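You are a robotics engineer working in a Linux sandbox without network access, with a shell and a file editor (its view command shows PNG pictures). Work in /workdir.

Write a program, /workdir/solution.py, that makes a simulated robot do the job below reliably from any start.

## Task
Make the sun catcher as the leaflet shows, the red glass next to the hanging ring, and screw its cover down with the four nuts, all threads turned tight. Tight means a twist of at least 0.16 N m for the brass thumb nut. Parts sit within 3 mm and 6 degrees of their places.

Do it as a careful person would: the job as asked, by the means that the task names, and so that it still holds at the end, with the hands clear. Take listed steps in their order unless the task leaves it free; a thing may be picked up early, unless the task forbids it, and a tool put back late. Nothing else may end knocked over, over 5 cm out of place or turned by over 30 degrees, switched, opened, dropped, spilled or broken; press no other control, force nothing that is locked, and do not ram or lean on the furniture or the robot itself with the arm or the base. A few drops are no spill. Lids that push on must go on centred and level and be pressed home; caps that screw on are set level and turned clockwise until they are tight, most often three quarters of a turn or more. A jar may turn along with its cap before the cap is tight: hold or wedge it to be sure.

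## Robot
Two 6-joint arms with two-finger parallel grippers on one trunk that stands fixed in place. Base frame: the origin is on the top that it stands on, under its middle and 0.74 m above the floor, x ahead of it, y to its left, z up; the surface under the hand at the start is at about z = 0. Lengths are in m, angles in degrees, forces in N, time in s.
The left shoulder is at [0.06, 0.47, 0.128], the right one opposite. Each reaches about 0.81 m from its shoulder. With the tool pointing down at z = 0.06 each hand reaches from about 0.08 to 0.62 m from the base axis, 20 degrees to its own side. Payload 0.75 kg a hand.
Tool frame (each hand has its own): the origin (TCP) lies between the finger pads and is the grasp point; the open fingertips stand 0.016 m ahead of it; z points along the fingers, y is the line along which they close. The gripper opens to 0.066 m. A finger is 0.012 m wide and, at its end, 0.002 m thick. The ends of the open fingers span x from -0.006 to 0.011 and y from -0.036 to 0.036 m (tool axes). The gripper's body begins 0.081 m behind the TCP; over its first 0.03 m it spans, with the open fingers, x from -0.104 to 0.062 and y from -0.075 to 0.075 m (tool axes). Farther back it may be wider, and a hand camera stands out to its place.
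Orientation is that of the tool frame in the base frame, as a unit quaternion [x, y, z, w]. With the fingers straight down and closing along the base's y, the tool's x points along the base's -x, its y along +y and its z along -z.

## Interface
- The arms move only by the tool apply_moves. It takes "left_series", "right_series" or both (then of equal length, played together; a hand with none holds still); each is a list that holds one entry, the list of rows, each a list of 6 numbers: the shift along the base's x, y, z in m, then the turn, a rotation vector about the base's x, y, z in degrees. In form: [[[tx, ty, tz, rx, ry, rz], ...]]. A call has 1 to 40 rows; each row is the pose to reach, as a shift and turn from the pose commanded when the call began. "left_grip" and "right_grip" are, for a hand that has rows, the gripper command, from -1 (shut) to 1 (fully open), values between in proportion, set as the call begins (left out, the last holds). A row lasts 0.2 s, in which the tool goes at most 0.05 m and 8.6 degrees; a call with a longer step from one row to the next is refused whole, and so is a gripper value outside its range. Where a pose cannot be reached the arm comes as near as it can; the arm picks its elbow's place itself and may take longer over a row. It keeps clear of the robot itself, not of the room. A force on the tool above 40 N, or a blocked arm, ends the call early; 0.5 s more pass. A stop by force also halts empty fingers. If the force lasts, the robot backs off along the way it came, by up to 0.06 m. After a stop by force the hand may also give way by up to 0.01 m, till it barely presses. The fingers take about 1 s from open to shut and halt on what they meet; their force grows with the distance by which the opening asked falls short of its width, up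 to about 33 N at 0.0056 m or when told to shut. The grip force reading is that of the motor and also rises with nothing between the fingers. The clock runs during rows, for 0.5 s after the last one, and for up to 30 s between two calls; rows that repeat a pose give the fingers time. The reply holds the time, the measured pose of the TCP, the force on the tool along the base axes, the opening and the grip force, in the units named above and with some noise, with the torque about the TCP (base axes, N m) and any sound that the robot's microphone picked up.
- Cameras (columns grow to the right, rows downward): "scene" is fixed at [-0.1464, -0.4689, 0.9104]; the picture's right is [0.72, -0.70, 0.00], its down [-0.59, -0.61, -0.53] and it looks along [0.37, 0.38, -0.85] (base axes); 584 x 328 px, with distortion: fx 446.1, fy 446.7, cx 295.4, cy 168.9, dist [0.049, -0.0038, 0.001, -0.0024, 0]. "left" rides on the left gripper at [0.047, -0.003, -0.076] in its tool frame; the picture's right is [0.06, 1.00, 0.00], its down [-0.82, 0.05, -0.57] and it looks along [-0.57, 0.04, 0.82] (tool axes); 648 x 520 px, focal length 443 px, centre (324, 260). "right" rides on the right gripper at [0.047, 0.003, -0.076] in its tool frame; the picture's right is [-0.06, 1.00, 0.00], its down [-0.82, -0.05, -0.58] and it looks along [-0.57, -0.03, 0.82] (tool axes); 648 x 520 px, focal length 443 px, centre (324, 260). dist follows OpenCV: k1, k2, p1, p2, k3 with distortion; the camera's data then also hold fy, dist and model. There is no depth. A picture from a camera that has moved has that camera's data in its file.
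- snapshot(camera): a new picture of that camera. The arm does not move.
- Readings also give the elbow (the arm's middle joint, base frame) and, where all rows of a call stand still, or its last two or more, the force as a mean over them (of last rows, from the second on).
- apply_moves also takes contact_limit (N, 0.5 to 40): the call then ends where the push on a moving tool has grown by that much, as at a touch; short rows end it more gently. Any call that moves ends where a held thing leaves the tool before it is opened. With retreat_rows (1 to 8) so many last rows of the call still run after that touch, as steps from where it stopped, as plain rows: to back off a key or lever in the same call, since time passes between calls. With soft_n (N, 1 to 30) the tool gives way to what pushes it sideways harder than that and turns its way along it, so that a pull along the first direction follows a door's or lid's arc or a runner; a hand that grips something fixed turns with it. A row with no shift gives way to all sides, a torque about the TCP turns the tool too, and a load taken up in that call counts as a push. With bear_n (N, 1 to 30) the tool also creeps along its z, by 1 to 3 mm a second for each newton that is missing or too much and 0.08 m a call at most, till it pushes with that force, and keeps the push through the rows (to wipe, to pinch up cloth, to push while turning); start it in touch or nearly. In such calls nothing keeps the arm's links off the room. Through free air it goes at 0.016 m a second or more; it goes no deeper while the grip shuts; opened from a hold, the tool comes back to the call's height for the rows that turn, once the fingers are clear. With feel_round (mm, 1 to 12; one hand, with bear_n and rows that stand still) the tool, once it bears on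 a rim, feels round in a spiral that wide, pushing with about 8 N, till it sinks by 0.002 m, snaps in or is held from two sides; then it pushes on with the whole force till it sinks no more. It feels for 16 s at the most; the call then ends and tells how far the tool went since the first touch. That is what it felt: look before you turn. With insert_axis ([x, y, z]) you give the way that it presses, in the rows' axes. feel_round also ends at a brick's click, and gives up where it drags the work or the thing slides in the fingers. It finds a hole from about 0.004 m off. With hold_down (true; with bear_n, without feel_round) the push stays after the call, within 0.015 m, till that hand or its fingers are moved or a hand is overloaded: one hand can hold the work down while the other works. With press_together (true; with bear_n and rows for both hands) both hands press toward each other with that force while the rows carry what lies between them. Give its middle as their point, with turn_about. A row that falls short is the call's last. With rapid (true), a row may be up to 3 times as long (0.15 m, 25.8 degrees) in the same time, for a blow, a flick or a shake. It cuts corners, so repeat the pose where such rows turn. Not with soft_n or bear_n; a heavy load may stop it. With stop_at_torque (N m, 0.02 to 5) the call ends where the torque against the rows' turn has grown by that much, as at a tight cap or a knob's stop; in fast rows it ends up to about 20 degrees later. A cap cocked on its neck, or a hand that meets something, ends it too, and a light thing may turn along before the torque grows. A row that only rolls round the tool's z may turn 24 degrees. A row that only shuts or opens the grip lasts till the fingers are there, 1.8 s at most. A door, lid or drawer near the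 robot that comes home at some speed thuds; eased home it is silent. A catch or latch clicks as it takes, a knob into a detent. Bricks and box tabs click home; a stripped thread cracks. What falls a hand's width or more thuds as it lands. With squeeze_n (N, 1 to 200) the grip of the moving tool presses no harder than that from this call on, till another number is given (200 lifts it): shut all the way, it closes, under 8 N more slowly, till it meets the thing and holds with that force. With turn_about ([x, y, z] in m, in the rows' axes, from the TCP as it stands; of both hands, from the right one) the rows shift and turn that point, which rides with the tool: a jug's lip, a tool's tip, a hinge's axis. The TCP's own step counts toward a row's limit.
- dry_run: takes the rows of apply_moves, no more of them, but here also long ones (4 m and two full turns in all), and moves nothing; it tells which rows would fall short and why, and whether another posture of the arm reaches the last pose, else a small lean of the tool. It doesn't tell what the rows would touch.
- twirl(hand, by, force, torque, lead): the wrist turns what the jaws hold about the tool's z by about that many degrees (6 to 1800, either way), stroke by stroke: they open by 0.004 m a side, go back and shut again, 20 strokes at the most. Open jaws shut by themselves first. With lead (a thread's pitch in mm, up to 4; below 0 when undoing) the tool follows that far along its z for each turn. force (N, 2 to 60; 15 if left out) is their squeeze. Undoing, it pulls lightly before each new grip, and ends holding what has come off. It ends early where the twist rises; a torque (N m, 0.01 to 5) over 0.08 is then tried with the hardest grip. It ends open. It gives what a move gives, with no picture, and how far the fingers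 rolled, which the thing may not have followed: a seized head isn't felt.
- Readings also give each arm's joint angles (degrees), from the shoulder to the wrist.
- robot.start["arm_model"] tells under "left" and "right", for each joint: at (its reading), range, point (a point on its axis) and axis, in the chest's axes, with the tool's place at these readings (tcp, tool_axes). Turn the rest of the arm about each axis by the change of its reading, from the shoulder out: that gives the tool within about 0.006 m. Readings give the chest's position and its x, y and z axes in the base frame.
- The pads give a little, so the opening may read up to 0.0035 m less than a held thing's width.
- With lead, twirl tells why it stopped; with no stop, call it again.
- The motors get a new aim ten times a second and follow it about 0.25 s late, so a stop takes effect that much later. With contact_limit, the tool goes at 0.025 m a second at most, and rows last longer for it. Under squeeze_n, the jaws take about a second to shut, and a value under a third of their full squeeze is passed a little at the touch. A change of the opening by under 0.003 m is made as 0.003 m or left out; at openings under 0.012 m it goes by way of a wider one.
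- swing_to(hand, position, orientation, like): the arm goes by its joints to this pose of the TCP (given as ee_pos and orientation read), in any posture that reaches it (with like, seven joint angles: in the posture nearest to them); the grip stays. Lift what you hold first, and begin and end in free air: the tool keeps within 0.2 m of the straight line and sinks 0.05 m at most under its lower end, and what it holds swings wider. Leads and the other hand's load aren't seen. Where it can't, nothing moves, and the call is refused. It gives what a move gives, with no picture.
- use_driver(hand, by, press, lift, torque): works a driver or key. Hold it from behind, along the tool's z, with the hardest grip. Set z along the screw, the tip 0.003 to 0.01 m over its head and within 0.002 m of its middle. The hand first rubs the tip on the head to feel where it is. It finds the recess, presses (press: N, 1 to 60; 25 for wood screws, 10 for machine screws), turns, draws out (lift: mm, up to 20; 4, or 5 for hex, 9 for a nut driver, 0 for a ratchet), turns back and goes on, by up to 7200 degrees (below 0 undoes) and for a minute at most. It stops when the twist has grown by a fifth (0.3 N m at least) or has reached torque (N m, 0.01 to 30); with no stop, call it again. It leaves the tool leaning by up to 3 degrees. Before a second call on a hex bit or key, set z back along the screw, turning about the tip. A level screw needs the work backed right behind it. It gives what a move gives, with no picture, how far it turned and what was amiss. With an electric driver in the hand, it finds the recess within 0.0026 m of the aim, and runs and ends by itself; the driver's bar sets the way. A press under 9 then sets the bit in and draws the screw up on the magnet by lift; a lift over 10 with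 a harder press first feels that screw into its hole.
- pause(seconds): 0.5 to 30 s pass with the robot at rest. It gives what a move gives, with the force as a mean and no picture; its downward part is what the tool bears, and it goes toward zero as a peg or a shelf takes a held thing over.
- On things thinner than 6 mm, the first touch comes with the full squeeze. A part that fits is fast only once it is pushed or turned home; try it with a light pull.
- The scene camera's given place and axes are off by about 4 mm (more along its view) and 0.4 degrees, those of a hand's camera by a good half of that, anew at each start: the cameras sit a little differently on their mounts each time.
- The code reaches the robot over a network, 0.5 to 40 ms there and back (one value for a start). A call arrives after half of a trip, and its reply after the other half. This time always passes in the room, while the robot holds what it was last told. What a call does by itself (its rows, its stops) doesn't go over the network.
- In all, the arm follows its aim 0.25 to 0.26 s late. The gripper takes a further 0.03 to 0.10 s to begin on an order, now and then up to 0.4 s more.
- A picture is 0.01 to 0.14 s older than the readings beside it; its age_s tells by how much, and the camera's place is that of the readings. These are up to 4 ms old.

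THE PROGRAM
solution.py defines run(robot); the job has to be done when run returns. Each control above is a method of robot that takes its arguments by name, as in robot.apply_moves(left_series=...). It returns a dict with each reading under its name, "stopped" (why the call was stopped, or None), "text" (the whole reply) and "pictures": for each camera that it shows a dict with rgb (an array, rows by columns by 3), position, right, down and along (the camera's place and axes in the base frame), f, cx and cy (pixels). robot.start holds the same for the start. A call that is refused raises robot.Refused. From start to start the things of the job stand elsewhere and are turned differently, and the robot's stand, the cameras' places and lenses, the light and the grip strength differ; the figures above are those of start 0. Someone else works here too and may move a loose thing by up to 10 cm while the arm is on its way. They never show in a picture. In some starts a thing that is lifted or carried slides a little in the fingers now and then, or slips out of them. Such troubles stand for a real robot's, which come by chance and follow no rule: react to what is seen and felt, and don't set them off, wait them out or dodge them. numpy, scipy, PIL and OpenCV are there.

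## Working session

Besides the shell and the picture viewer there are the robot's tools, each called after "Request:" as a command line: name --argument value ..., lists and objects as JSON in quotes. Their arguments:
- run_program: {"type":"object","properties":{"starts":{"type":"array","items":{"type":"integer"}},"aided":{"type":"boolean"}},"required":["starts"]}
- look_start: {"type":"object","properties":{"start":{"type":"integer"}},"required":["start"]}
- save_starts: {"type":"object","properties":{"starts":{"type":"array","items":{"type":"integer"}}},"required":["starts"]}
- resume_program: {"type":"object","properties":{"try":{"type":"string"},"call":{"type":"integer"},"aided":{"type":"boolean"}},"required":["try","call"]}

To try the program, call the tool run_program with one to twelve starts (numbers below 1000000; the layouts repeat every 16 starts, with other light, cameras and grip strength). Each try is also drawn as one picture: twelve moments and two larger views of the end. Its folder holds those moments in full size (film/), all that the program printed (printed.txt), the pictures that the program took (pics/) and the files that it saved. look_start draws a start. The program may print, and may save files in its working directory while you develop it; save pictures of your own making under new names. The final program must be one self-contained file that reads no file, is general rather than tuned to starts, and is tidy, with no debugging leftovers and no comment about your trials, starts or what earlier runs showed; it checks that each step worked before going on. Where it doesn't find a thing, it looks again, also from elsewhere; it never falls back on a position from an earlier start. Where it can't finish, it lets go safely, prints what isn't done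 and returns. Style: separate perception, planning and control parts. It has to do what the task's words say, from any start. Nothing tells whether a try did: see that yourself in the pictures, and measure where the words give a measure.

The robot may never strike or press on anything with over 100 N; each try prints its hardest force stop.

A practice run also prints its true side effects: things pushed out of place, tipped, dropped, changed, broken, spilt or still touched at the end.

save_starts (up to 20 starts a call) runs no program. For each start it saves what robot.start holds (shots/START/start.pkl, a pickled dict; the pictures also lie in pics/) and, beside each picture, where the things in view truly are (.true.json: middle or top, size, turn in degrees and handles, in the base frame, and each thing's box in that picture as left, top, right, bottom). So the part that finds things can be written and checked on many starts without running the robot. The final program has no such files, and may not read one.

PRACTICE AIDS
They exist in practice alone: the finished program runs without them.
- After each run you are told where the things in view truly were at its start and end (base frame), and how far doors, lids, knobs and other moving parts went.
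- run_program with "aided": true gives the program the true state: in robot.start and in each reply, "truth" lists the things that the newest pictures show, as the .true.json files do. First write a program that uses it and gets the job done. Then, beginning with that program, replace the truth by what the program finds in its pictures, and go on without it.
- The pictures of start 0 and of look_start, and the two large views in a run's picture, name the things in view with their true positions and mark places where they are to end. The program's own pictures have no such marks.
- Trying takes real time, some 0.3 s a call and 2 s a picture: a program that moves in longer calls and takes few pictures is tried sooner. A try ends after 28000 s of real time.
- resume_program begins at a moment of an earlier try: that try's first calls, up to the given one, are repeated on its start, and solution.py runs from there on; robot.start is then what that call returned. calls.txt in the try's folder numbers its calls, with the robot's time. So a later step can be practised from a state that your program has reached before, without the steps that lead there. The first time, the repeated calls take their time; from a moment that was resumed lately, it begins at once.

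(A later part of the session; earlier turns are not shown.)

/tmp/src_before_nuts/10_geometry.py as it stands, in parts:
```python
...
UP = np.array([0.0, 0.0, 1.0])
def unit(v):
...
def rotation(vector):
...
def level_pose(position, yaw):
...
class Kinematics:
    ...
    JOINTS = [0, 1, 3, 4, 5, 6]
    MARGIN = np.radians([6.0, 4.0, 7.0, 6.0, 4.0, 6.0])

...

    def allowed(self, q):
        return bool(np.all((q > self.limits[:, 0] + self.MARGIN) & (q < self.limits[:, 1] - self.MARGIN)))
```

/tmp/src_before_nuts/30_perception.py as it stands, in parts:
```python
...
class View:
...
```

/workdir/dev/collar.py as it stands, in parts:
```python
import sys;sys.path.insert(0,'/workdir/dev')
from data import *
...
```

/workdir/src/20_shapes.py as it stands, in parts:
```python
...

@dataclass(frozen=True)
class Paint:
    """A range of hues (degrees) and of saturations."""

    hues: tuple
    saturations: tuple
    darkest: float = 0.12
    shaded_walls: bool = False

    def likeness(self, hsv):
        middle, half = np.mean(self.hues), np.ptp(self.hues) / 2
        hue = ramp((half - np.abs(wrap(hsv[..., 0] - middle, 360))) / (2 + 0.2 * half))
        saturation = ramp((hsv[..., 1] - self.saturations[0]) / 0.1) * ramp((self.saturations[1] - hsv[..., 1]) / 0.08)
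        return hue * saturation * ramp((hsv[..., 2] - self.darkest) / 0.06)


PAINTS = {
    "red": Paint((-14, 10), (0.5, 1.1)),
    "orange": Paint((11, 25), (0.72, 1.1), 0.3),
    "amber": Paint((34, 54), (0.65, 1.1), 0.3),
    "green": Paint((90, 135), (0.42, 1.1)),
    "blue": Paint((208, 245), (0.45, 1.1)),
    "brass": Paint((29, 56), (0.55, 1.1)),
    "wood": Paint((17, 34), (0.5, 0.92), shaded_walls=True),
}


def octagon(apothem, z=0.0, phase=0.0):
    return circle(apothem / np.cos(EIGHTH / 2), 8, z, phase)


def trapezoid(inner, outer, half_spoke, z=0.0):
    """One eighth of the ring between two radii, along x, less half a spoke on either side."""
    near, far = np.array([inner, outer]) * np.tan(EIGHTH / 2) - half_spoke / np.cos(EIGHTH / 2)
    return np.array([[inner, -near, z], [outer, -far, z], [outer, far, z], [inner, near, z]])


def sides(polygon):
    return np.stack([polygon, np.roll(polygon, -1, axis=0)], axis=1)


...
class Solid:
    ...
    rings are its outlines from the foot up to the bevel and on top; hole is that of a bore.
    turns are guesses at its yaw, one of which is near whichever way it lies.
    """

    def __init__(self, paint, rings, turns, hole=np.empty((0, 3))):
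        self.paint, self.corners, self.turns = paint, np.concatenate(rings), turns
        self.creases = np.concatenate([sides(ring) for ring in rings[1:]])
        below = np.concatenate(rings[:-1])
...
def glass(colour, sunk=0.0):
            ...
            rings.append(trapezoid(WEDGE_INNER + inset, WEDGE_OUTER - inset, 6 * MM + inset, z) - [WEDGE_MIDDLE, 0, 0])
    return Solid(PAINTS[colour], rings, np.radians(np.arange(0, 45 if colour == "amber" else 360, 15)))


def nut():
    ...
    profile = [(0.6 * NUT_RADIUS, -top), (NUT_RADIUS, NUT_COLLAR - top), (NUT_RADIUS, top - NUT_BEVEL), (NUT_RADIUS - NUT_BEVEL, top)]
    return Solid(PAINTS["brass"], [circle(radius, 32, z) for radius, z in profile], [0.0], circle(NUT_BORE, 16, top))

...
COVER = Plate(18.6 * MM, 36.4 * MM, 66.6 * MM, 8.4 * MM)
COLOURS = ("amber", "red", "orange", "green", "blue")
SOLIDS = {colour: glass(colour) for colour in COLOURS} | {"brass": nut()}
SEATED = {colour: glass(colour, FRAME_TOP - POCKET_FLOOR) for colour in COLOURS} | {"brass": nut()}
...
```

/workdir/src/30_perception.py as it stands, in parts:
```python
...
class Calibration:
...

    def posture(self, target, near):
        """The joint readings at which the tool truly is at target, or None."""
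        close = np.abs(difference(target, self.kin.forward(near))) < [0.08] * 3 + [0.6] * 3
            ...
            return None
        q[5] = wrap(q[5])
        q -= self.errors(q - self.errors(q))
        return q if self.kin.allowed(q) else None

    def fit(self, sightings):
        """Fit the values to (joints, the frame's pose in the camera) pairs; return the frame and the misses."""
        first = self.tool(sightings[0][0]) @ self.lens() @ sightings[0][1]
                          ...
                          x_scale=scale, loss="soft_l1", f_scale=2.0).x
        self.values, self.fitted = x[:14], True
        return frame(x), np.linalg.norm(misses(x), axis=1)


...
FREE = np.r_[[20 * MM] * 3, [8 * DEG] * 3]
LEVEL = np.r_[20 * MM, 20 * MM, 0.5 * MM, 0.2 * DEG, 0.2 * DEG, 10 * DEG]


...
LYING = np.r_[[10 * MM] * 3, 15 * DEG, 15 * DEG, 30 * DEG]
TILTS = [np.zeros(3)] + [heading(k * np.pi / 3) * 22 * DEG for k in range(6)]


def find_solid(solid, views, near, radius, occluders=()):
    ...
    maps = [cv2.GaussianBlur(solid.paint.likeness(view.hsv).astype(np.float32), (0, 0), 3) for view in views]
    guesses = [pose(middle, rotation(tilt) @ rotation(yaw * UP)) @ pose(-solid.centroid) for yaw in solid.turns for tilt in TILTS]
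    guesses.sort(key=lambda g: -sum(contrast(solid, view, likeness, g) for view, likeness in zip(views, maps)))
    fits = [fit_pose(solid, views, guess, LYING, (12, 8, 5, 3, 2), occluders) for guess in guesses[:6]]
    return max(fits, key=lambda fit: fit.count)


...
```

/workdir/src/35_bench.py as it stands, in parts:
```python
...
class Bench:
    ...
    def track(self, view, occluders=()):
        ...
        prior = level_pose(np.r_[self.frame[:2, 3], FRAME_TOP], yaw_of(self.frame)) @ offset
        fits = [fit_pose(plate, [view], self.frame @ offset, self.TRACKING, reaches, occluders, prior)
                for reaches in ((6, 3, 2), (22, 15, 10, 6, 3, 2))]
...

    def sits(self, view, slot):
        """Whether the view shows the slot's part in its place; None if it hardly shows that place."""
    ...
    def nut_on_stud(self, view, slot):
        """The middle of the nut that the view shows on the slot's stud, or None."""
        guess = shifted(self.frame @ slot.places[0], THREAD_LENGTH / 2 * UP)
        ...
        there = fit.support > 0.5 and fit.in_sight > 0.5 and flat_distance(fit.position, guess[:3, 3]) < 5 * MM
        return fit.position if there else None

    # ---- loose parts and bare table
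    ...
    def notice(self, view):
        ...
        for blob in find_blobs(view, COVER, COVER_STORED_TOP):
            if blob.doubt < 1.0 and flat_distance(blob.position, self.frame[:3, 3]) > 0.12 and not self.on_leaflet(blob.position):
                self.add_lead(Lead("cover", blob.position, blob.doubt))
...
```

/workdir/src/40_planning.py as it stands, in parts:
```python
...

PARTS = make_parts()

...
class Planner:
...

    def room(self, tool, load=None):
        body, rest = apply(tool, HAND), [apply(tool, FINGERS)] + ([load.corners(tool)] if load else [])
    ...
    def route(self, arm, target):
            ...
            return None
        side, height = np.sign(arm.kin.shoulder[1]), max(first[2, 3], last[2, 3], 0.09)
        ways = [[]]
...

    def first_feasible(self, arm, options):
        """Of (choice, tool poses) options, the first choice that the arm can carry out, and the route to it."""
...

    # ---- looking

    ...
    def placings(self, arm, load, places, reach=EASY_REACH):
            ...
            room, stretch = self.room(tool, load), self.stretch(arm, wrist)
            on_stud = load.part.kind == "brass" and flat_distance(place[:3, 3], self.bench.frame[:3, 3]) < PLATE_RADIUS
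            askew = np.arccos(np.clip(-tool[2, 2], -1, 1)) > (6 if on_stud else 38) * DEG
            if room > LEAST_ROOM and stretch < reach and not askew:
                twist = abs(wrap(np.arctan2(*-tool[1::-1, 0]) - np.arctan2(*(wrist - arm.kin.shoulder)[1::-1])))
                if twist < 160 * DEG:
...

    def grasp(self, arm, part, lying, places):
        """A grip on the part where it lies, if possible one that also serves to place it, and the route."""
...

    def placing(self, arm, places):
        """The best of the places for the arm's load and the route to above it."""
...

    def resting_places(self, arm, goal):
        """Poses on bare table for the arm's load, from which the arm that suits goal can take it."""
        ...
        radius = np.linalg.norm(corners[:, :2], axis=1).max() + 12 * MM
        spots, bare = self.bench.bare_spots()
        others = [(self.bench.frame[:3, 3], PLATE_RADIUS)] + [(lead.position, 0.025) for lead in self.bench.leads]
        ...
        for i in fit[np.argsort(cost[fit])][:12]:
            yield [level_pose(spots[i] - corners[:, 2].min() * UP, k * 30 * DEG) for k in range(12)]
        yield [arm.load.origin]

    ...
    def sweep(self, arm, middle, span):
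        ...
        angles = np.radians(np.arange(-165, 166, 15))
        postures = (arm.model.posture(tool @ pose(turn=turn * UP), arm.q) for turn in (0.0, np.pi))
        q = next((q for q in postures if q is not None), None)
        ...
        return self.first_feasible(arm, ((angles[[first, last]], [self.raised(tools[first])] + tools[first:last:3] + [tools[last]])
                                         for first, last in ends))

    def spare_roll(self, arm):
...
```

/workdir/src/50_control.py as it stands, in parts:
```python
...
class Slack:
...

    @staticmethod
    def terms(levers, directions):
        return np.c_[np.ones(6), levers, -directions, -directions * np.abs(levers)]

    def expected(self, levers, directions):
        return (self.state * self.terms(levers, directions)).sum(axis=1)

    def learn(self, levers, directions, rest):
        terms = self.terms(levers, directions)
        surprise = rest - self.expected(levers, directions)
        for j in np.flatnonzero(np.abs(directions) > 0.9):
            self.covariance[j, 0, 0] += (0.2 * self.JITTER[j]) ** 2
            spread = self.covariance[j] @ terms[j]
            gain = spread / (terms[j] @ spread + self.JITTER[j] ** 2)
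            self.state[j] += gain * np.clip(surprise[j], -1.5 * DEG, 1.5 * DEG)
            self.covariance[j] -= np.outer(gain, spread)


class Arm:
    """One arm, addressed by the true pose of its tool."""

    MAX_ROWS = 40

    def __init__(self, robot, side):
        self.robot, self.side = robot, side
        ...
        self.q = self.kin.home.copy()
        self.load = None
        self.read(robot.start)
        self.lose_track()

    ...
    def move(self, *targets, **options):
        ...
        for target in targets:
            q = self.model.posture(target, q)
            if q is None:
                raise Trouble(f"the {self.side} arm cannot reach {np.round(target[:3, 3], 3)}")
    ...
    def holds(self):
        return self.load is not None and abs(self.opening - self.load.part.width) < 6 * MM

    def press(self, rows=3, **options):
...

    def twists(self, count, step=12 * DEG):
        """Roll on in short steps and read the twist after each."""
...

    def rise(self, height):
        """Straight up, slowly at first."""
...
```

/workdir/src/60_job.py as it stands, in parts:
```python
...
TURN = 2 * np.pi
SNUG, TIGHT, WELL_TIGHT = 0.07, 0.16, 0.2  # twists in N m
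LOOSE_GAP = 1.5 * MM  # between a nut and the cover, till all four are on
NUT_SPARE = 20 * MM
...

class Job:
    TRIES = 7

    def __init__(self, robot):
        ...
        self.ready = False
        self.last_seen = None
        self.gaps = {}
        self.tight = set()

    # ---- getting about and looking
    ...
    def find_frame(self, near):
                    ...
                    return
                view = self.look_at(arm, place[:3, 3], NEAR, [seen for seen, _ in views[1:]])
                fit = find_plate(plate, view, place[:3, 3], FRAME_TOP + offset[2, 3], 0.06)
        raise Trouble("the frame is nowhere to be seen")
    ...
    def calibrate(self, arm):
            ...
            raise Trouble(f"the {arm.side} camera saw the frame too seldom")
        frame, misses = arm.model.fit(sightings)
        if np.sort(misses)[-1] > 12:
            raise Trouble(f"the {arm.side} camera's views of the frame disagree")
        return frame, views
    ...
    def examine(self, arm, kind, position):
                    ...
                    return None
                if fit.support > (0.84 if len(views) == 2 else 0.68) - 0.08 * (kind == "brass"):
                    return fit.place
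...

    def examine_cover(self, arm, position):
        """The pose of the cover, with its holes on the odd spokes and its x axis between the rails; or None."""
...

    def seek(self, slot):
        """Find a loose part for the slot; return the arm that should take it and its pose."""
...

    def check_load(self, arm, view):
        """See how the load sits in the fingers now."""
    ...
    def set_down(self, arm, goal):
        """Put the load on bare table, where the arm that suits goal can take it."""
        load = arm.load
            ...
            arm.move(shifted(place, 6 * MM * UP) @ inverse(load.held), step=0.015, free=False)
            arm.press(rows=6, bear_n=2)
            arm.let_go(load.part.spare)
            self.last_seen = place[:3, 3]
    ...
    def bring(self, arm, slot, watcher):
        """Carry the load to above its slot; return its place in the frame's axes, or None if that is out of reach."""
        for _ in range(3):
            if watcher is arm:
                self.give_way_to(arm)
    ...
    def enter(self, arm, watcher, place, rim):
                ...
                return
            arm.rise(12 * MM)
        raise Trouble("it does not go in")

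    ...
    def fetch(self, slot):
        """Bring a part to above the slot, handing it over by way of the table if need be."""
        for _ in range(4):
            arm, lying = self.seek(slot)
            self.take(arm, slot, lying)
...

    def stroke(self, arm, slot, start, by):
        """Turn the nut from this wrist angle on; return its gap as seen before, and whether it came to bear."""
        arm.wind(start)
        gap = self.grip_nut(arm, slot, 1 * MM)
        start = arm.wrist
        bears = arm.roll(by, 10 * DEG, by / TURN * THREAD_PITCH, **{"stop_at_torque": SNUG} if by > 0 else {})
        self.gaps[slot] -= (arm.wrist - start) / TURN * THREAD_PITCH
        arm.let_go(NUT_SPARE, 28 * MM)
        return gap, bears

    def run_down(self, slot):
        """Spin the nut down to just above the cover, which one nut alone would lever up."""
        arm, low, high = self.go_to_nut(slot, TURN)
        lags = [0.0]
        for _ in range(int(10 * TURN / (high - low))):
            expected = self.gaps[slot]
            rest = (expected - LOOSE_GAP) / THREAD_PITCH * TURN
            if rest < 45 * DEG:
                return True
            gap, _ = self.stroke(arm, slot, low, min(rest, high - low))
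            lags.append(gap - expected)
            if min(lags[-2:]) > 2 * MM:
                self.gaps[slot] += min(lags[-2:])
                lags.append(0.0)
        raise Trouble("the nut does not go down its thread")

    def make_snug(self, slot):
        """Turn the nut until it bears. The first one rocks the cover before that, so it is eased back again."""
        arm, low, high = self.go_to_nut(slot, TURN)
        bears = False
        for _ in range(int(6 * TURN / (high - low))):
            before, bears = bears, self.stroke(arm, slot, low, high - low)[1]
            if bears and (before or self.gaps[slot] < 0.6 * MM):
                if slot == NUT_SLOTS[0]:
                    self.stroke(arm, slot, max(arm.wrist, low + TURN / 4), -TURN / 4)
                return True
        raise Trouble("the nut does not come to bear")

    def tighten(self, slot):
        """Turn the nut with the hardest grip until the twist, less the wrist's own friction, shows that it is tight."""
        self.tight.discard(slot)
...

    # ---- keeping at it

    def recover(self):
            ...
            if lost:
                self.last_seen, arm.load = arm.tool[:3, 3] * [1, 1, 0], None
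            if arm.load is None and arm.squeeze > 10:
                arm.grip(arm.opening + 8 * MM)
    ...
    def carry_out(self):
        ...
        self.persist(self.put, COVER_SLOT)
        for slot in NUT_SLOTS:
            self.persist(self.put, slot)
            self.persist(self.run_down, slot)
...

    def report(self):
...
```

```bash
cd /workdir && cp -r src dev/src_021
cat > /tmp/e1.py <<'E'
import sys;sys.path.insert(0,'/workdir/dev')
from ed import *
sub('src/10_geometry.py',
("MARGIN = np.radians([6.0, 4.0, 7.0, 6.0, 4.0, 6.0])","MARGIN = np.radians([6.0, 4.0, 7.0, 6.0, 4.0, 9.0])"),
(between('src/10_geometry.py',"    def allowed"),'''    def allowed(self, q, share=1.0):
        """Whether the joints keep this share of their margins from their limits."""
        return bool(np.all((q > self.limits[:, 0] + share * self.MARGIN) & (q < self.limits[:, 1] - share * self.MARGIN)))
'''))
sub('src/20_shapes.py',
("""    turns are guesses at its yaw, one of which is near whichever way it lies.
""","""    turns are guesses at its yaw, one of which is near whichever way it lies, and
    flanks are the directions of the side faces on which it may come to stand.
"""),
("""    def __init__(self, paint, rings, turns, hole=np.empty((0, 3))):
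        self.paint, self.corners, self.turns = paint, np.concatenate(rings), turns
""","""    def __init__(self, paint, rings, turns, flanks, hole=np.empty((0, 3))):
        self.paint, self.corners = paint, np.concatenate(rings)
        tilts = [np.zeros(3)] + [heading(k * np.pi / 3) * 22 * DEG for k in range(6)]
        self.attitudes = [rotation(tilt) @ rotation(yaw * UP) for yaw in turns for tilt in tilts]
        self.attitudes += [rotation(yaw * UP) @ rotation((0, np.pi / 2, 0)) @ rotation(-flank * UP)
                           for yaw in np.radians(np.arange(0, 360, 15)) for flank in flanks]
"""),
("""    return Solid(PAINTS[colour], rings, np.radians(np.arange(0, 45 if colour == "amber" else 360, 15)))
""","""    period, flanks = (45, [0]) if colour == "amber" else (360, [0, 112.5, -112.5])
    return Solid(PAINTS[colour], rings, np.radians(np.arange(0, period, 15)), np.radians(flanks))
"""),
("for radius, z in profile], [0.0], circle(NUT_BORE, 16, top))","for radius, z in profile], [0.0], [0.0], circle(NUT_BORE, 16, top))"))
sub('src/30_perception.py',
('''    def posture(self, target, near):
''','''    def posture(self, target, near, margin=1.0):
'''),
('''        q[5] = wrap(q[5])
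        q -= self.errors(q - self.errors(q))
        return q if self.kin.allowed(q) else None
''','''        q -= self.errors(q - self.errors(q))
        q[5] = wrap(q[5])
        return q if self.kin.allowed(q, margin) else None
'''),
('''pairs; return the frame and the misses."""''','''pairs; return the frame, or None if they disagree."""'''),
('''        self.values, self.fitted = x[:14], True
        return frame(x), np.linalg.norm(misses(x), axis=1)
''','''        if np.linalg.norm(misses(x), axis=1).max() > 12:
            return None
        self.values, self.fitted = x[:14], True
        return frame(x)
'''),
("LEVEL = np.r_[20 * MM, 20 * MM, 0.5 * MM, 0.2 * DEG, 0.2 * DEG, 10 * DEG]\n",""),
("TILTS = [np.zeros(3)] + [heading(k * np.pi / 3) * 22 * DEG for k in range(6)]\n",""),
('''    guesses = [pose(middle, rotation(tilt) @ rotation(yaw * UP)) @ pose(-solid.centroid) for yaw in solid.turns for tilt in TILTS]
''','''    guesses = [pose(middle, attitude) @ pose(-solid.centroid) for attitude in solid.attitudes]
'''),
('''for guess in guesses[:6]]
    return max(fits, key=lambda fit: fit.count)
''','''for guess in guesses[:8]]
    best = max(fits, key=lambda fit: fit.count)
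    for _ in range(2):
        if 0.4 < best.support < 0.88:
            best = refit(solid, views, best.place, LYING, around((0, 0, 3, 0, 0, 0), (0, 0, 0, 8, 0, 0), (0, 0, 0, 0, 8, 0)), occluders)
    return best


def shows_collar(view, nut):
    """Whether the face on top of a nut is not smooth but carries the collar, which belongs underneath."""
    top = fit_pose(SOLIDS["brass"], [view], nut, np.r_[[1 * MM] * 3, [1 * DEG] * 3], (3, 2)).place
    pixels = view.project(apply(top, np.stack([circle(r, 36, NUT_HEIGHT / 2) for r in np.arange(5.5, 9.6, 0.5) * MM])))
    free = ~sample(view.fingers, pixels, cv2.INTER_NEAREST, 1).any(axis=0)
    brightness = sample(view.rgb.mean(axis=2), pixels)[:, free]
    return free.sum() > 12 and np.median(np.abs(np.diff(brightness, 2, axis=0)).max(axis=0)) > 0.22 * (brightness.mean() + 5)


def attitude_of_nut(views, nut):
    """A nut's fitted pose, turned over if it shows its collar, and spun until its y axis is level."""
    if tilt_of(nut) > 135 * DEG:
        nut = nut @ pose(-NUT_COLLAR * -UP, (np.pi, 0, 0))
    if tilt_of(nut) < 45 * DEG and np.mean([shows_collar(view, nut) for view in views]) >= 0.5:
        nut = nut @ pose(NUT_COLLAR * UP, (np.pi, 0, 0))
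    return nut @ pose(turn=np.arctan2(nut[2, 1], nut[2, 0]) * UP)
'''))
sub('src/30_perception.py',('''    if tilt_of(nut) > 135 * DEG:
        nut = nut @ pose(-NUT_COLLAR * -UP, (np.pi, 0, 0))
''',''))
sub('src/35_bench.py',
(between('src/35_bench.py',"        fits = [fit_pose(plate, [view], self.frame @ offset","    def sits"),
'''        for shifts in (np.zeros((1, 3)), circle(8 * MM, 6)):
            fits = [fit_pose(plate, [view], shifted(self.frame @ offset, shift), self.TRACKING, reaches, occluders, shifted(prior, shift))
                    for shift in shifts for reaches in ((6, 3, 2), (22, 15, 10, 6, 3, 2))]
            fit = max(fits, key=lambda fit: fit.count)
            if fit.support > 0.55 and fit.count > 50 and abs(fit.position[2] - prior[2, 3]) < 5 * MM and tilt_of(fit.place) < 2 * DEG:
                self.frame = fit.place @ inverse(offset)
                return True
        return False

    def seat_of(self, kind, place):
        """The slot in which a part with this pose sits and is to stay, or None."""
        slots = NUT_SLOTS if kind == "brass" else [slot for slot in self.done if slot.kind == kind]
        near = (slot for slot in slots if np.all(np.abs(self.position(slot) - place[:3, 3]) < [5 * MM, 5 * MM, 11 * MM]))
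        return next(near, None) if tilt_of(place) < 45 * DEG else None

    def on_frame(self, position):
        return flat_distance(position, self.frame[:3, 3]) < RING_CIRCLE + RING_RADIUS

'''),
("        return fit.position if there else None\n","        return fit.position if there and not shows_collar(view, fit.place) else None\n"),
('"""The middle of the nut that the view shows on the slot\'s stud, or None."""','"""The middle of the nut that the view shows on the slot\'s stud, right way up; or None."""'),
("if blob.doubt < 1.0 and flat_distance(blob.position, self.frame[:3, 3]) > 0.12 and not","if blob.doubt < 1.0 and not self.on_frame(blob.position) and not"))

P='src/40_planning.py'
sub(P,
(between(P,"@dataclass(frozen=True)\nclass Part","PARTS = make_parts()"),'''@dataclass(frozen=True)
class Grip:
    """A pose of the tool in a part's axes, the width between the fingers, and what speaks against it."""

    tool: np.ndarray
    width: float
    cost: float


@dataclass(frozen=True)
class Part:
    """A kind of part as the hands see it.

    The fingers open by spare more than a grip is wide. The part goes into its slot only from
    a hand that leans by less than lean against it.
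    """

    kind: str
    shape: object
    spare: float
    lean: float
    grips: list


@dataclass
class Load:
    """A part in the fingers, its pose in the tool frame, and where it lay."""

    part: Part
    held: np.ndarray
    origin: np.ndarray = None

    def corners(self, tool):
        return apply(tool @ self.held, self.part.shape.corners)

    @property
    def fits(self):
        """Whether the part can go into its slot as it is held; a wedge has to be held by its parallel faces."""
        square = self.part.kind not in WEDGES or abs(self.held[1, 0]) > 0.9
        return square and -self.held[2, 2] > np.cos(self.part.lean)


def grips_at(point, turns, width, pad=PAD_MIDDLE, pitches=(0, 10, -10, 20, -20, 30, -30), beyond=0.0):
    """Grips with the fingertips this far beyond point, and the place pad along the tool's x on it."""
    return [Grip(hand_pose(point, turn, pitch * DEG) @ pose((-pad, 0, beyond - FINGER_TIP)), width, abs(pitch) / 10)
            for turn, pitch in itertools.product(turns, pitches)]


def corner_grips(tips):
    """Grips on a slanting face of a wedge and on the corner across from it, for where there is little room."""
    outer = SOLIDS["red"].corners[1:3] * [1, 1, 0]
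    grips = []
    for sign, (corner, opposite) in ((1, outer), (-1, outer[::-1])):
        across = heading(sign * (EIGHTH / 2 + np.pi / 2))
        width = (opposite - corner) @ across
        grips += grips_at(tips + corner + across * width / 2, sign * EIGHTH / 2 + np.array([0, np.pi]), width)
    return grips


def make_parts():
    """The parts and their grips. The steeply pitched ones are for a part that has fallen over."""
    square, eighths, twelfths = np.array([0.5, -0.5]) * np.pi, np.arange(8) * EIGHTH, np.arange(12) * 30 * DEG
    tips, middle, fallen = (GLASS_HEIGHT / 2 - 8 * MM) * UP, np.zeros(3), (-62, 54, -74, 66)
    wedge, sun, nut = WEDGE_OUTER - WEDGE_INNER, 2 * SUN_APOTHEM, 2 * NUT_RADIUS
    wedge_grips = grips_at(tips, square, wedge) + corner_grips(tips) + grips_at(middle, square, wedge, pitches=fallen, beyond=-MM)
    sun_grips = grips_at(tips, eighths, sun) + grips_at(middle, eighths, sun, pitches=fallen, beyond=4 * MM)
    nut_grips = (grips_at((NUT_HEIGHT / 2 - 9 * MM) * UP, twelfths, nut, pad=0.0)
                 + grips_at(middle, twelfths, nut, pitches=(-56, 48, -146, 138), beyond=2 * MM))
    hub_grips = [grip for angle in eighths[[0, 3, 4, 7]] + EIGHTH / 2
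                 for grip in grips_at(heading(angle) * 27.5 * MM - 9 * MM * UP, square + angle, 18 * MM, pitches=[0])]
    parts = [Part(colour, SOLIDS[colour], 11 * MM, 23 * DEG, wedge_grips) for colour in WEDGES]
    parts += [Part("amber", SOLIDS["amber"], 11 * MM, 23 * DEG, sun_grips), Part("brass", SOLIDS["brass"], 11 * MM, 6 * DEG, nut_grips),
              Part("cover", COVER, 16 * MM, 23 * DEG, hub_grips)]
    return {part.kind: part for part in parts}


'''),
(between(P,"    def room(self","    @staticmethod\n    def stretch"),'''    def headroom(self, tool):
        """How high the gripper's body is above the studs and above whatever may still lie about."""
        body = apply(tool, HAND)
        floor = 0.015 if COVER_SLOT in self.bench.done else 0.03
        if self.bench.frame is not None:
            floor = np.where(np.linalg.norm(body[:, :2] - self.bench.frame[:2, 3], axis=1) < PLATE_RADIUS + 0.01, STUD_TOP, floor)
        return (body[:, 2] - floor).min()

    def room(self, tool, load=None):
        points = [apply(tool, HAND), apply(tool, FINGERS)] + ([load.corners(tool)] if load else [])
        return min(self.distance(np.concatenate(points)).min(), self.headroom(tool))

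'''),
(between(P,"    @staticmethod\n    def postures","        side, height = np.sign"),'''    @staticmethod
    def postures(arm, tools, margin):
        result, q = [], arm.q
        for tool in tools:
            q = arm.model.posture(tool, q, margin)
            if q is None:
                return None
            result.append(q)
        return result

    def route(self, arm, target, margin):
        """Postures that lead up, across and down to target, or None."""
        load = arm.load
        first, last = self.raised(arm.tool, load), self.raised(target, load)
        ends = self.postures(arm, [last, target], margin)
        if ends is None:
            return None
        ends = (self.postures(arm, [first], 0.0) or [arm.q]) + ends
'''),
(between(P,"    def first_feasible","    # ---- looking"),'''    def first_feasible(self, arm, options, margin=1.0):
        """Of (choice, tool poses) options, the first choice that the arm can carry out, and the route to it."""
        trials = 0
        for choice, tools in options:
            onward = self.postures(arm, tools, margin)
            route = self.route(arm, tools[0], margin) if onward else None
            if route:
                if arm.can_follow(route + onward[1:]):
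                    return choice, route
                trials += 1
                if trials > 80:
                    break
        raise Trouble(f"the {arm.side} hand finds no way there")

'''),
(between(P,"            on_stud = load","                twist = abs(wrap(np.arctan2(*-tool"),'''            if room > LEAST_ROOM and stretch < reach:
'''),
(between(P,"    def grasp(","    def placing("),'''    def grasp(self, arm, part, lying, places, failed):
        """A grip on the part where it lies, and the route: if possible one that serves to place it, and unlike the failed ones."""
        options = []
        for grip in part.grips:
            tool, load = lying @ grip.tool, Load(part, inverse(grip.tool))
            before = tool @ pose((0, 0, -16 * MM))
            room = min(self.room(tool), self.room(before))
            if room > LEAST_ROOM:
                placings = self.placings(arm, load, places) if load.fits else []
                alike = sum(np.linalg.norm(difference(grip.tool, other.tool)[3:]) < 25 * DEG for other in failed)
                cost = grip.cost + crowding(room) + abs(difference(tool, arm.tool)[5]) / 5 + 5 * alike
                inward = shifted(tool, 2 * MM * unit((arm.kin.shoulder - tool[:3, 3]) * [1, 1, 0]))
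                options.append((cost + (placings[0][0] if placings else 8), grip, [before, tool, inward]))
        options.sort(key=lambda option: option[0])
        return self.first_feasible(arm, (option[1:] for option in options))

'''),
(between(P,"    def resting_places","        spots, bare = self"),'''    def resting_attitude(self, load):
        """The load's pose on the table at the origin, as nearly upright as the hand can lean."""
        places = []
        for pitch in np.radians(np.arange(-42, 35, 2)):
            attitude = pose(turn=(hand_pose(UP, 0.0, pitch) @ load.held)[:3, :3])
            place = shifted(attitude, -apply(attitude, load.part.shape.corners)[:, 2].min() * UP)
            if self.headroom(shifted(place, (-1, 0, 0)) @ inverse(load.held)) > LEAST_ROOM + MM:
                places.append(place)
        return min(places, key=tilt_of)

    def resting_places(self, arm, goal):
        """Poses on bare table for the arm's load, from which the arm that suits goal can take it."""
        attitude, taker = self.resting_attitude(arm.load), self.arm_for(goal)
        radius = np.linalg.norm(arm.load.part.shape.corners[:, :2], axis=1).max() + 12 * MM
'''),
("            yield [level_pose(spots[i] - corners[:, 2].min() * UP, k * 30 * DEG) for k in range(12)]\n",
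 "            yield [level_pose(spots[i], k * 30 * DEG) @ attitude for k in range(12)]\n"),
("arm.model.posture(tool @ pose(turn=turn * UP), arm.q) for turn","arm.model.posture(tool @ pose(turn=turn * UP), arm.q, 0.3) for turn"),
("""                                         for first, last in ends))
""","""                                         for first, last in ends), 0.3)
"""))
sub('src/20_shapes.py',
('''COLOURS = ("amber", "red", "orange", "green", "blue")
''','''WEDGES = ("red", "orange", "green", "blue")
COLOURS = ("amber", *WEDGES)
'''))
C='src/50_control.py'
sub(C,
("            q = self.model.posture(target, q)\n","            q = self.model.posture(target, q, 0.05)\n"),
("        self.load = None\n        self.read(robot.start)","        self.load = None\n        self.frictions = []\n        self.read(robot.start)"),
("        return self.load is not None and abs(self.opening - self.load.part.width) < 6 * MM\n","        return self.load is not None and self.opening > 5 * MM\n"),
(between(C,"    def twists(","    def rise("),'''    def feel_friction(self):
        """Roll on a little in free air, to learn the wrist's own friction."""
        for _ in range(2):
            self.roll(self.TWIST_STEP, self.TWIST_STEP / 2.9)
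            self.frictions.append(self.twist)

    def twists(self, last):
        """Roll on in short steps up to this wrist angle; after each, the twist beyond the wrist's own friction."""
        while self.wrist + self.TWIST_STEP < last:
            self.roll(self.TWIST_STEP, self.TWIST_STEP / 2.9)
            yield self.twist - np.mean(self.frictions)

'''),
("    MAX_ROWS = 40\n","    MAX_ROWS = 40\n    TWIST_STEP = 12 * DEG\n"))
E
python /tmp/e1.py && echo ok
```

```text
ok
```

```bash
cd /workdir && cat > /tmp/e2.py <<'E'
import sys;sys.path.insert(0,'/workdir/dev')
from ed import *
P='src/40_planning.py'
sub(P,
(between(P,"    def headroom(","    @staticmethod\n    def stretch"),'''    @property
    def clutter(self):
        """The height of what may still lie about on the table."""
        return 0.015 if COVER_SLOT in self.bench.done else 0.03

    def room(self, tool, load=None):
        body, rest = apply(tool, HAND), [apply(tool, FINGERS)] + ([load.corners(tool)] if load else [])
        floor = self.clutter
        if self.bench.frame is not None:
            floor = np.where(np.linalg.norm(body[:, :2] - self.bench.frame[:2, 3], axis=1) < RING_CIRCLE, STUD_TOP, floor)
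        return min(self.distance(np.concatenate([body] + rest)).min(), (body[:, 2] - floor).min())

'''),
("            if self.headroom(shifted(place, (-1, 0, 0)) @ inverse(load.held)) > LEAST_ROOM + MM:\n",
 "            if apply(place @ inverse(load.held), HAND)[:, 2].min() > self.clutter + LEAST_ROOM + MM:\n"))
J='src/60_job.py'
sub(J,
("SNUG, TIGHT, WELL_TIGHT = 0.07, 0.16, 0.2  # twists in N m","SNUG, TIGHT, AMPLY_TIGHT = 0.07, 0.16, 0.3  # twists in N m"),
("LOOSE_GAP = 1.5 * MM","LOOSE_GAP = 0.3 * MM"),
("""        self.gaps = {}
        self.tight = set()
""","""        self.failed_grips = []
        self.gaps = {}
        self.tight = {}  # for each tight nut, how far it turned before it felt so
"""),
("""                view = self.look_at(arm, place[:3, 3], NEAR, [seen for seen, _ in views[1:]])
""","""                try:
                    view = self.look_at(arm, place[:3, 3], NEAR + WIDE, [seen for seen, _ in views[1:]])
                except Trouble:
                    break
"""),
("""        frame, misses = arm.model.fit(sightings)
        if np.sort(misses)[-1] > 12:
""","""        frame = arm.model.fit(sightings)
        if frame is None:
"""),
(between(J,"                if fit.support > (0.84 if len","    def examine_cover"),'''                if fit.support > (0.84 if len(views) == 2 else 0.7) - 0.08 * (kind == "brass"):
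                    break
        else:
            return None
        if kind != "brass":
            return fit.place
        if fit.position[2] > COVER_TOP and not any(self.bench.track(view) for view in views):
            self.find_frame(fit.position)
        return attitude_of_nut(views, fit.place)

'''),
(between(J,"    def seek(","    def check_load"),'''    def best_lead(self, kind, near, tried):
        """The most promising lead. The frame's wood passes for brass or glass, so leads on it come last unless a part was lost."""
        leads = [lead for lead in self.bench.leads if lead.kind == kind
                 and all(flat_distance(lead.position, old) > 0.025 for old in tried)
                 and min(self.planner.stretch(arm, lead.position) for arm in self.arms) < 0.62]
        return min(leads, default=None, key=lambda lead: flat_distance(lead.position, near) + 0.6 * lead.doubt
                   + (self.last_seen is None and self.bench.on_frame(lead.position)))

    def seek(self, slot):
        """Find a loose part for the slot; return the arm that should take it and its pose."""
        goal, tried = self.bench.position(slot), []
        near = goal if self.last_seen is None else self.last_seen
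        searching = None
        while True:
            lead = self.best_lead(slot.kind, near, tried)
            if lead is None:
                searching = searching or self.search(tried[0] if tried else near)
                if next(searching, None) is None:
                    raise Trouble("no such part is to be seen")
                continue
            tried.append(lead.position)
            arm = self.planner.arm_for(lead.position, goal)
            try:
                place = self.examine_cover(arm, lead.position) if slot == COVER_SLOT else self.examine(arm, slot.kind, lead.position)
            except Trouble:
                place = None
            self.bench.forget(slot.kind, lead.position)
            if place is None:
                continue
            seat = self.bench.seat_of(slot.kind, place)
            if seat is None:
                self.bench.add_lead(Lead(slot.kind, place[:3, 3], 0.0))
                return arm, place
            if seat not in self.bench.done:
                self.bench.done.append(seat)
                self.gaps.setdefault(seat, THREAD_LENGTH)
                raise Trouble(f"{seat} is there already")

    def take(self, arm, slot, lying):
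        """Grip the part, lift it, and see how it sits in the fingers."""
        part, places = PARTS[slot.kind], [self.bench.frame @ place for place in slot.places]
        self.last_seen = lying[:3, 3]
        arm.grip(part.grips[0].width + part.spare)
        grip, route = self.planner.grasp(arm, part, lying, places, self.failed_grips)
        arm.follow(route, opening=grip.width + part.spare)
        fit = refit(part.shape, [arm.look()], lying, STILL, around((3, 0, 0, 0, 0, 0), (0, 3, 0, 0, 0, 0)))
        if fit.support < 0.55:
            raise Trouble("the part is no longer where it was")
        self.failed_grips.append(grip)
        self.close_on(arm, fit.place @ grip.tool, grip.width, part.spare)
        self.failed_grips.pop()
        arm.load = Load(part, inverse(arm.tool) @ fit.place, fit.place)
        self.bench.forget(slot.kind, fit.position)
        arm.move(self.planner.raised(shifted(arm.tool, 0.02 * UP), arm.load), step=0.015, free=False)
        if slot != COVER_SLOT:
            self.check_load(arm, arm.look())

    @staticmethod
    def close_on(arm, target, width, spare):
        """Bring the open fingers to target and shut them on something of this width."""
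        arm.settle(target @ pose((0, 0, -12 * MM)), np.array([1.5, 2.0, 2.5]) * MM, step=0.01)
        arm.settle(target, np.array([1.2, 2.0, 1.3]) * MM, tries=2, step=0.006, free=False)
        short = -apply(inverse(target), arm.tool[:3, 3])[2]
        if short > 4.5 * MM:
            raise Trouble("the fingers do not get down beside the part")
        if short > 1.5 * MM:
            arm.move(target @ pose((0, 0, -short - 0.5 * MM)), free=False)
        arm.grip(0.0)
        if abs(arm.opening - width) > 6 * MM:
            arm.grip(width + spare)
            raise Trouble("the fingers did not close on the part's faces")

'''),
("""            arm.press(rows=6, bear_n=2)
""","""            arm.press(rows=6, bear_n=2, insert_axis=[0, 0, -1])
"""),
('"""Put the load on bare table, where the arm that suits goal can take it."""','"""Put the load on bare table, as nearly upright as may be, where the arm that suits goal can take it."""'),
('''or None if that is out of reach."""
        for _ in range(3):
''','''or None if it cannot go in from this hold."""
        for _ in range(3):
            if not arm.load.fits:
                return None
'''),
("            arm.rise(12 * MM)\n","            arm.rise(22 * MM)\n"),
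('''handing it over by way of the table if need be."""
        for _ in range(4):
''','''by way of the table if it needs righting, another grip or the other hand."""
        for _ in range(6):
'''),
(between(J,"    def stroke(","    # ---- keeping at it"),'''    def stroke(self, arm, slot, start, by):
        """Turn the nut from this wrist angle on; return its gap as seen before, and whether it came to bear."""
        arm.wind(start)
        gap = self.grip_nut(arm, slot, 1 * MM)
        start = arm.wrist
        bears = arm.roll(by, 10 * DEG, by / TURN * THREAD_PITCH, stop_at_torque=SNUG)
        self.gaps[slot] -= (arm.wrist - start) / TURN * THREAD_PITCH
        arm.let_go(NUT_SPARE, 28 * MM)
        return gap, bears

    def run_down(self, slot):
        """Spin the nut down to just above the cover, which one nut alone would lever up."""
        arm, low, high = self.go_to_nut(slot, TURN)
        lags, stops = [0.0], 0
        for _ in range(int(10 * TURN / (high - low))):
            expected = self.gaps[slot]
            rest = (expected - LOOSE_GAP) / THREAD_PITCH * TURN
            if rest < 45 * DEG:
                return True
            gap, bears = self.stroke(arm, slot, low, min(rest, high - low))
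            stops = stops + 1 if bears else 0
            if stops > 1 and gap < 1.5 * MM:
                return True
            lags.append(gap - expected)
            if min(lags[-2:]) > 2 * MM:
                self.gaps[slot] += min(lags[-2:])
                lags.append(0.0)
        raise Trouble("the nut does not go down its thread")

    def tighten(self, slot):
        """Turn the nut with the hardest grip until the twist shows that it is tight."""
        self.tight.pop(slot, None)
        arm, low, high = self.go_to_nut(slot, 195 * DEG)
        twists = []
        while len(twists) < 50:
            arm.wind(low)
            arm.feel_friction()
            self.grip_nut(arm, slot, PAD_MIDDLE)
            for twist in arm.twists(high):
                twists.append(twist)
                if shows_tight(twists):
                    self.tight[slot] = np.argmax(np.greater(twists, TIGHT)) * arm.TWIST_STEP
                    break
            arm.let_go(NUT_SPARE, 28 * MM)
            if slot in self.tight:
                return True
        raise Trouble(f"the twist stays under {max(twists):.2f} N m")

    def tighten_all(self):
        """Go over the nuts crosswise, and again until none has been eased by tightening the others."""
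        for rounds in range(1, 6):
            for slot in NUT_SLOTS:
                self.persist(self.tighten, slot)
            if rounds >= 3 and max(self.tight.values()) < 50 * DEG:
                break

'''),
("""class Job:
""",'''def shows_tight(twists):
    """Whether a run of twists has made a nut tight. Once the pads slip over its corners, the twist rises and falls."""
    over = np.flatnonzero(np.greater(twists, TIGHT))
    return len(over) > 1 and (max(twists) > AMPLY_TIGHT or len(twists) - over[0] > 5)


class Job:
'''),
("""                self.last_seen, arm.load = arm.tool[:3, 3] * [1, 1, 0], None
""","""                self.last_seen = (arm.tool @ arm.load.held)[:3, 3] * [1, 1, 0]
                self.bench.add_lead(Lead(arm.load.part.kind, self.last_seen + 0.012 * UP, 0.7))
                arm.load = None
"""),
("""        self.last_seen = None
        for _ in range(self.TRIES):""","""        self.last_seen, self.failed_grips = None, []
        for _ in range(self.TRIES):"""),
(between(J,"        for slot in NUT_SLOTS:\n            self.persist(self.make_snug","    def report"),'''        self.tighten_all()

    def stand_clear(self):
        """Leave nothing in the fingers, and both hands away from the work."""
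        with contextlib.suppress(Trouble):
            self.recover()
        for arm in self.arms:
            with contextlib.suppress(Trouble):
                if arm.load:
                    arm.press(rows=30, bear_n=2, insert_axis=[0, 0, -1])
                    arm.let_go()
                self.park(arm)

'''))
E
python /tmp/e2.py && python dev/build.py dev/x_trace.py && grep -n "\.width\|make_snug" src/*.py
```

```text
src/60_job.py:223:        arm.grip(part.grips[0].width + part.spare)
src/60_job.py:225:        arm.follow(route, opening=grip.width + part.spare)
src/60_job.py:230:        self.close_on(arm, fit.place @ grip.tool, grip.width, part.spare)
```

```bash
cd /workdir && cat > dev/reg1.py <<'E'
import sys;sys.path.insert(0,'/workdir/dev')
from data import *
import re,glob
out=[];col=[]
for p in sys.argv[1:]:
    r=Run(p);E={int(e['picture']['file'].split('_')[0]):e for e in r.entries};kind=None
    for l in open('runs/'+p+'/trace.txt'):
        m=re.search(r'examine \w (\w+) ',l)
        if m: kind=m[1]
        m=re.search(r'find_solid ((?:#\d+ )+)-> fit\(\[(-?\d+) (-?\d+) (-?\d+) y(-?\d+) t(\d+)\] s([\d.]+) v([\d.]+) n(\d+)',l)
        if not m: continue
        ns=[int(x[1:]) for x in m[1].split()];pos=np.array([m[2],m[3],12],float)*MM
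        if len(ns)>2: continue
        V=[r.byfile(n) for n in ns];t0=time.time();f=find_solid(SOLIDS[kind],V,pos,.03);dt=time.time()-t0
        if f is None: continue
        place=attitude_of_nut(V,f.place) if kind=='brass' else f.place
        T=[t for n in ns for t in E[n]['truth'] or [] if kind in t['name']]
        t=min(T,key=lambda t:flat_distance(t['centre'],f.position),default=None)
        d=flat_distance(t['centre'],f.position) if t else 1
        out.append((kind,d<.02,f.support,tilt_of(place)/DEG,t['tilt'] if t else -1,dt))
        if d<.02 and (f.support<.8 or abs(out[-1][3]-t['tilt'])>5) or d>=.02 and f.support>.5: print(p,ns,out[-1],float(m[7]))
print(len(out),'time',np.mean([o[5] for o in out]))
E
(python dev/reg1.py $(ls runs | grep 021_ | head -6) > /tmp/r1.txt &  python dev/reg1.py $(ls runs | grep 021_ | tail -6) > /tmp/r2.txt; wait); cat /tmp/r1.txt /tmp/r2.txt | sed 's/np.float64//g;s/np.True_/T/;s/np.False_/F/' | sed -E 's/([0-9]\.[0-9]{2})[0-9]+/\1/g'
```

```text
021_start10 [653, 656] ('brass', False, (0.56), (94.07), 41, 0.32) 0.29
021_start10 [659, 662] ('brass', False, (0.54), (96.77), 41, 0.20) 0.3
021_start11 [413, 416] ('brass', False, (0.67), (95.19), 0, 0.18) 0.39
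021_start11 [419, 422] ('brass', False, (0.66), (94.73), 0, 0.19) 0.42
021_start15 [687, 690] ('brass', False, (0.56), (156.81), 0, 0.32) 0.57
021_start15 [704, 707] ('brass', False, (0.61), (94.99), 0, 0.19) 0.29
021_start15 [803, 807] ('brass', False, (0.52), (155.74), 0, 0.35) 0.49
021_start15 [821, 824] ('brass', False, (0.51), (93.05), 0, 0.19) 0.3
021_start15 [835, 838] ('brass', True, (0.71), (24.24), 0, 0.38) 0.7
021_start15 [902, 905] ('brass', True, (0.75), (9.99), 0, 0.32) 0.75
021_start15 [1011, 1014] ('brass', True, (0.76), (5.28), 0, 0.33) 0.75
110 time 0.24
021_start7 [418, 421] ('brass', False, (0.56), (96.03), 0, 0.60) 0.28
021_start9 [685, 688] ('brass', False, (0.55), (94.97), 0, 0.18) 0.26
72 time 0.25
```

```bash
cd /workdir && cat > dev/reg2.py <<'E'
import sys;sys.path.insert(0,'/workdir/dev')
from data import *
def rough(view,nut):
    top = fit_pose(SOLIDS["brass"], [view], nut, np.r_[[1 * MM] * 3, [1 * DEG] * 3], (3, 2)).place
    pixels = view.project(apply(top, np.stack([circle(r, 36, NUT_HEIGHT / 2) for r in np.arange(5.5, 9.6, 0.5) * MM])))
    free = ~sample(view.fingers, pixels, cv2.INTER_NEAREST, 1).any(axis=0)
    b = sample(view.rgb.mean(axis=2), pixels)[:, free]
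    return np.median(np.abs(np.diff(b, 2, axis=0)).max(axis=0))/(b.mean() + 5) if free.sum()>12 else 0
if __name__=='__main__':
  for p in sys.argv[1:]:
    r=Run(p);E={e['picture']['file']:e for e in r.entries};R={0:[],1:[]}
    for e in [e for e in r.log if e['kind']=='fit' and e['shape']==['brass'] and e['place'][2,3]>.028 and e['place'][2,3]<.043][::3]:
        en=E[e['files'][0]]
        if en['opening']<.03 or not en['truth']: continue
        t=min((t for t in en['truth'] if 'nut' in t['name']),key=lambda t:flat_distance(t['centre'],e['place'][:3,3]),default=None)
        if t: R[t['tilt']>90].append(rough(r.view(en,True),e['place']))
    print(p,*[(k,len(v),np.percentile(v,[0,50,90,100])) for k,v in R.items() if v])
E
python dev/reg2.py 021_start{6,7,9,10,11,13,14,15}
```

```text
021_start6 (0, 15, array([0.03, 0.05, 0.08, 0.09]))
021_start7 (0, 64, array([0.06, 0.12, 0.14, 0.17]))
021_start9 (0, 15, array([0.04, 0.05, 0.06, 0.06]))
021_start10 (0, 7, array([0.09, 0.12, 0.2 , 0.2 ])) (1, 16, array([0.52, 1.03, 1.12, 1.16]))
021_start11 (0, 17, array([0.09, 0.14, 0.19, 0.22]))
021_start13 (0, 21, array([0.05, 0.07, 0.08, 0.09]))
021_start14 (0, 16, array([0.08, 0.13, 0.19, 0.22]))
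021_start15 (0, 10, array([0.05, 0.08, 0.11, 0.13]))
```

```bash
cd /workdir && ls && wc -l src/*.py dev/x_trace.py
```

```text
dev
pics
runs
shots
solution.py
src
start0
    28 src/00_head.py
   170 src/10_geometry.py
   212 src/20_shapes.py
   464 src/30_perception.py
   142 src/35_bench.py
   341 src/40_planning.py
   279 src/50_control.py
   602 src/60_job.py
    93 dev/x_trace.py
  2331 total
```

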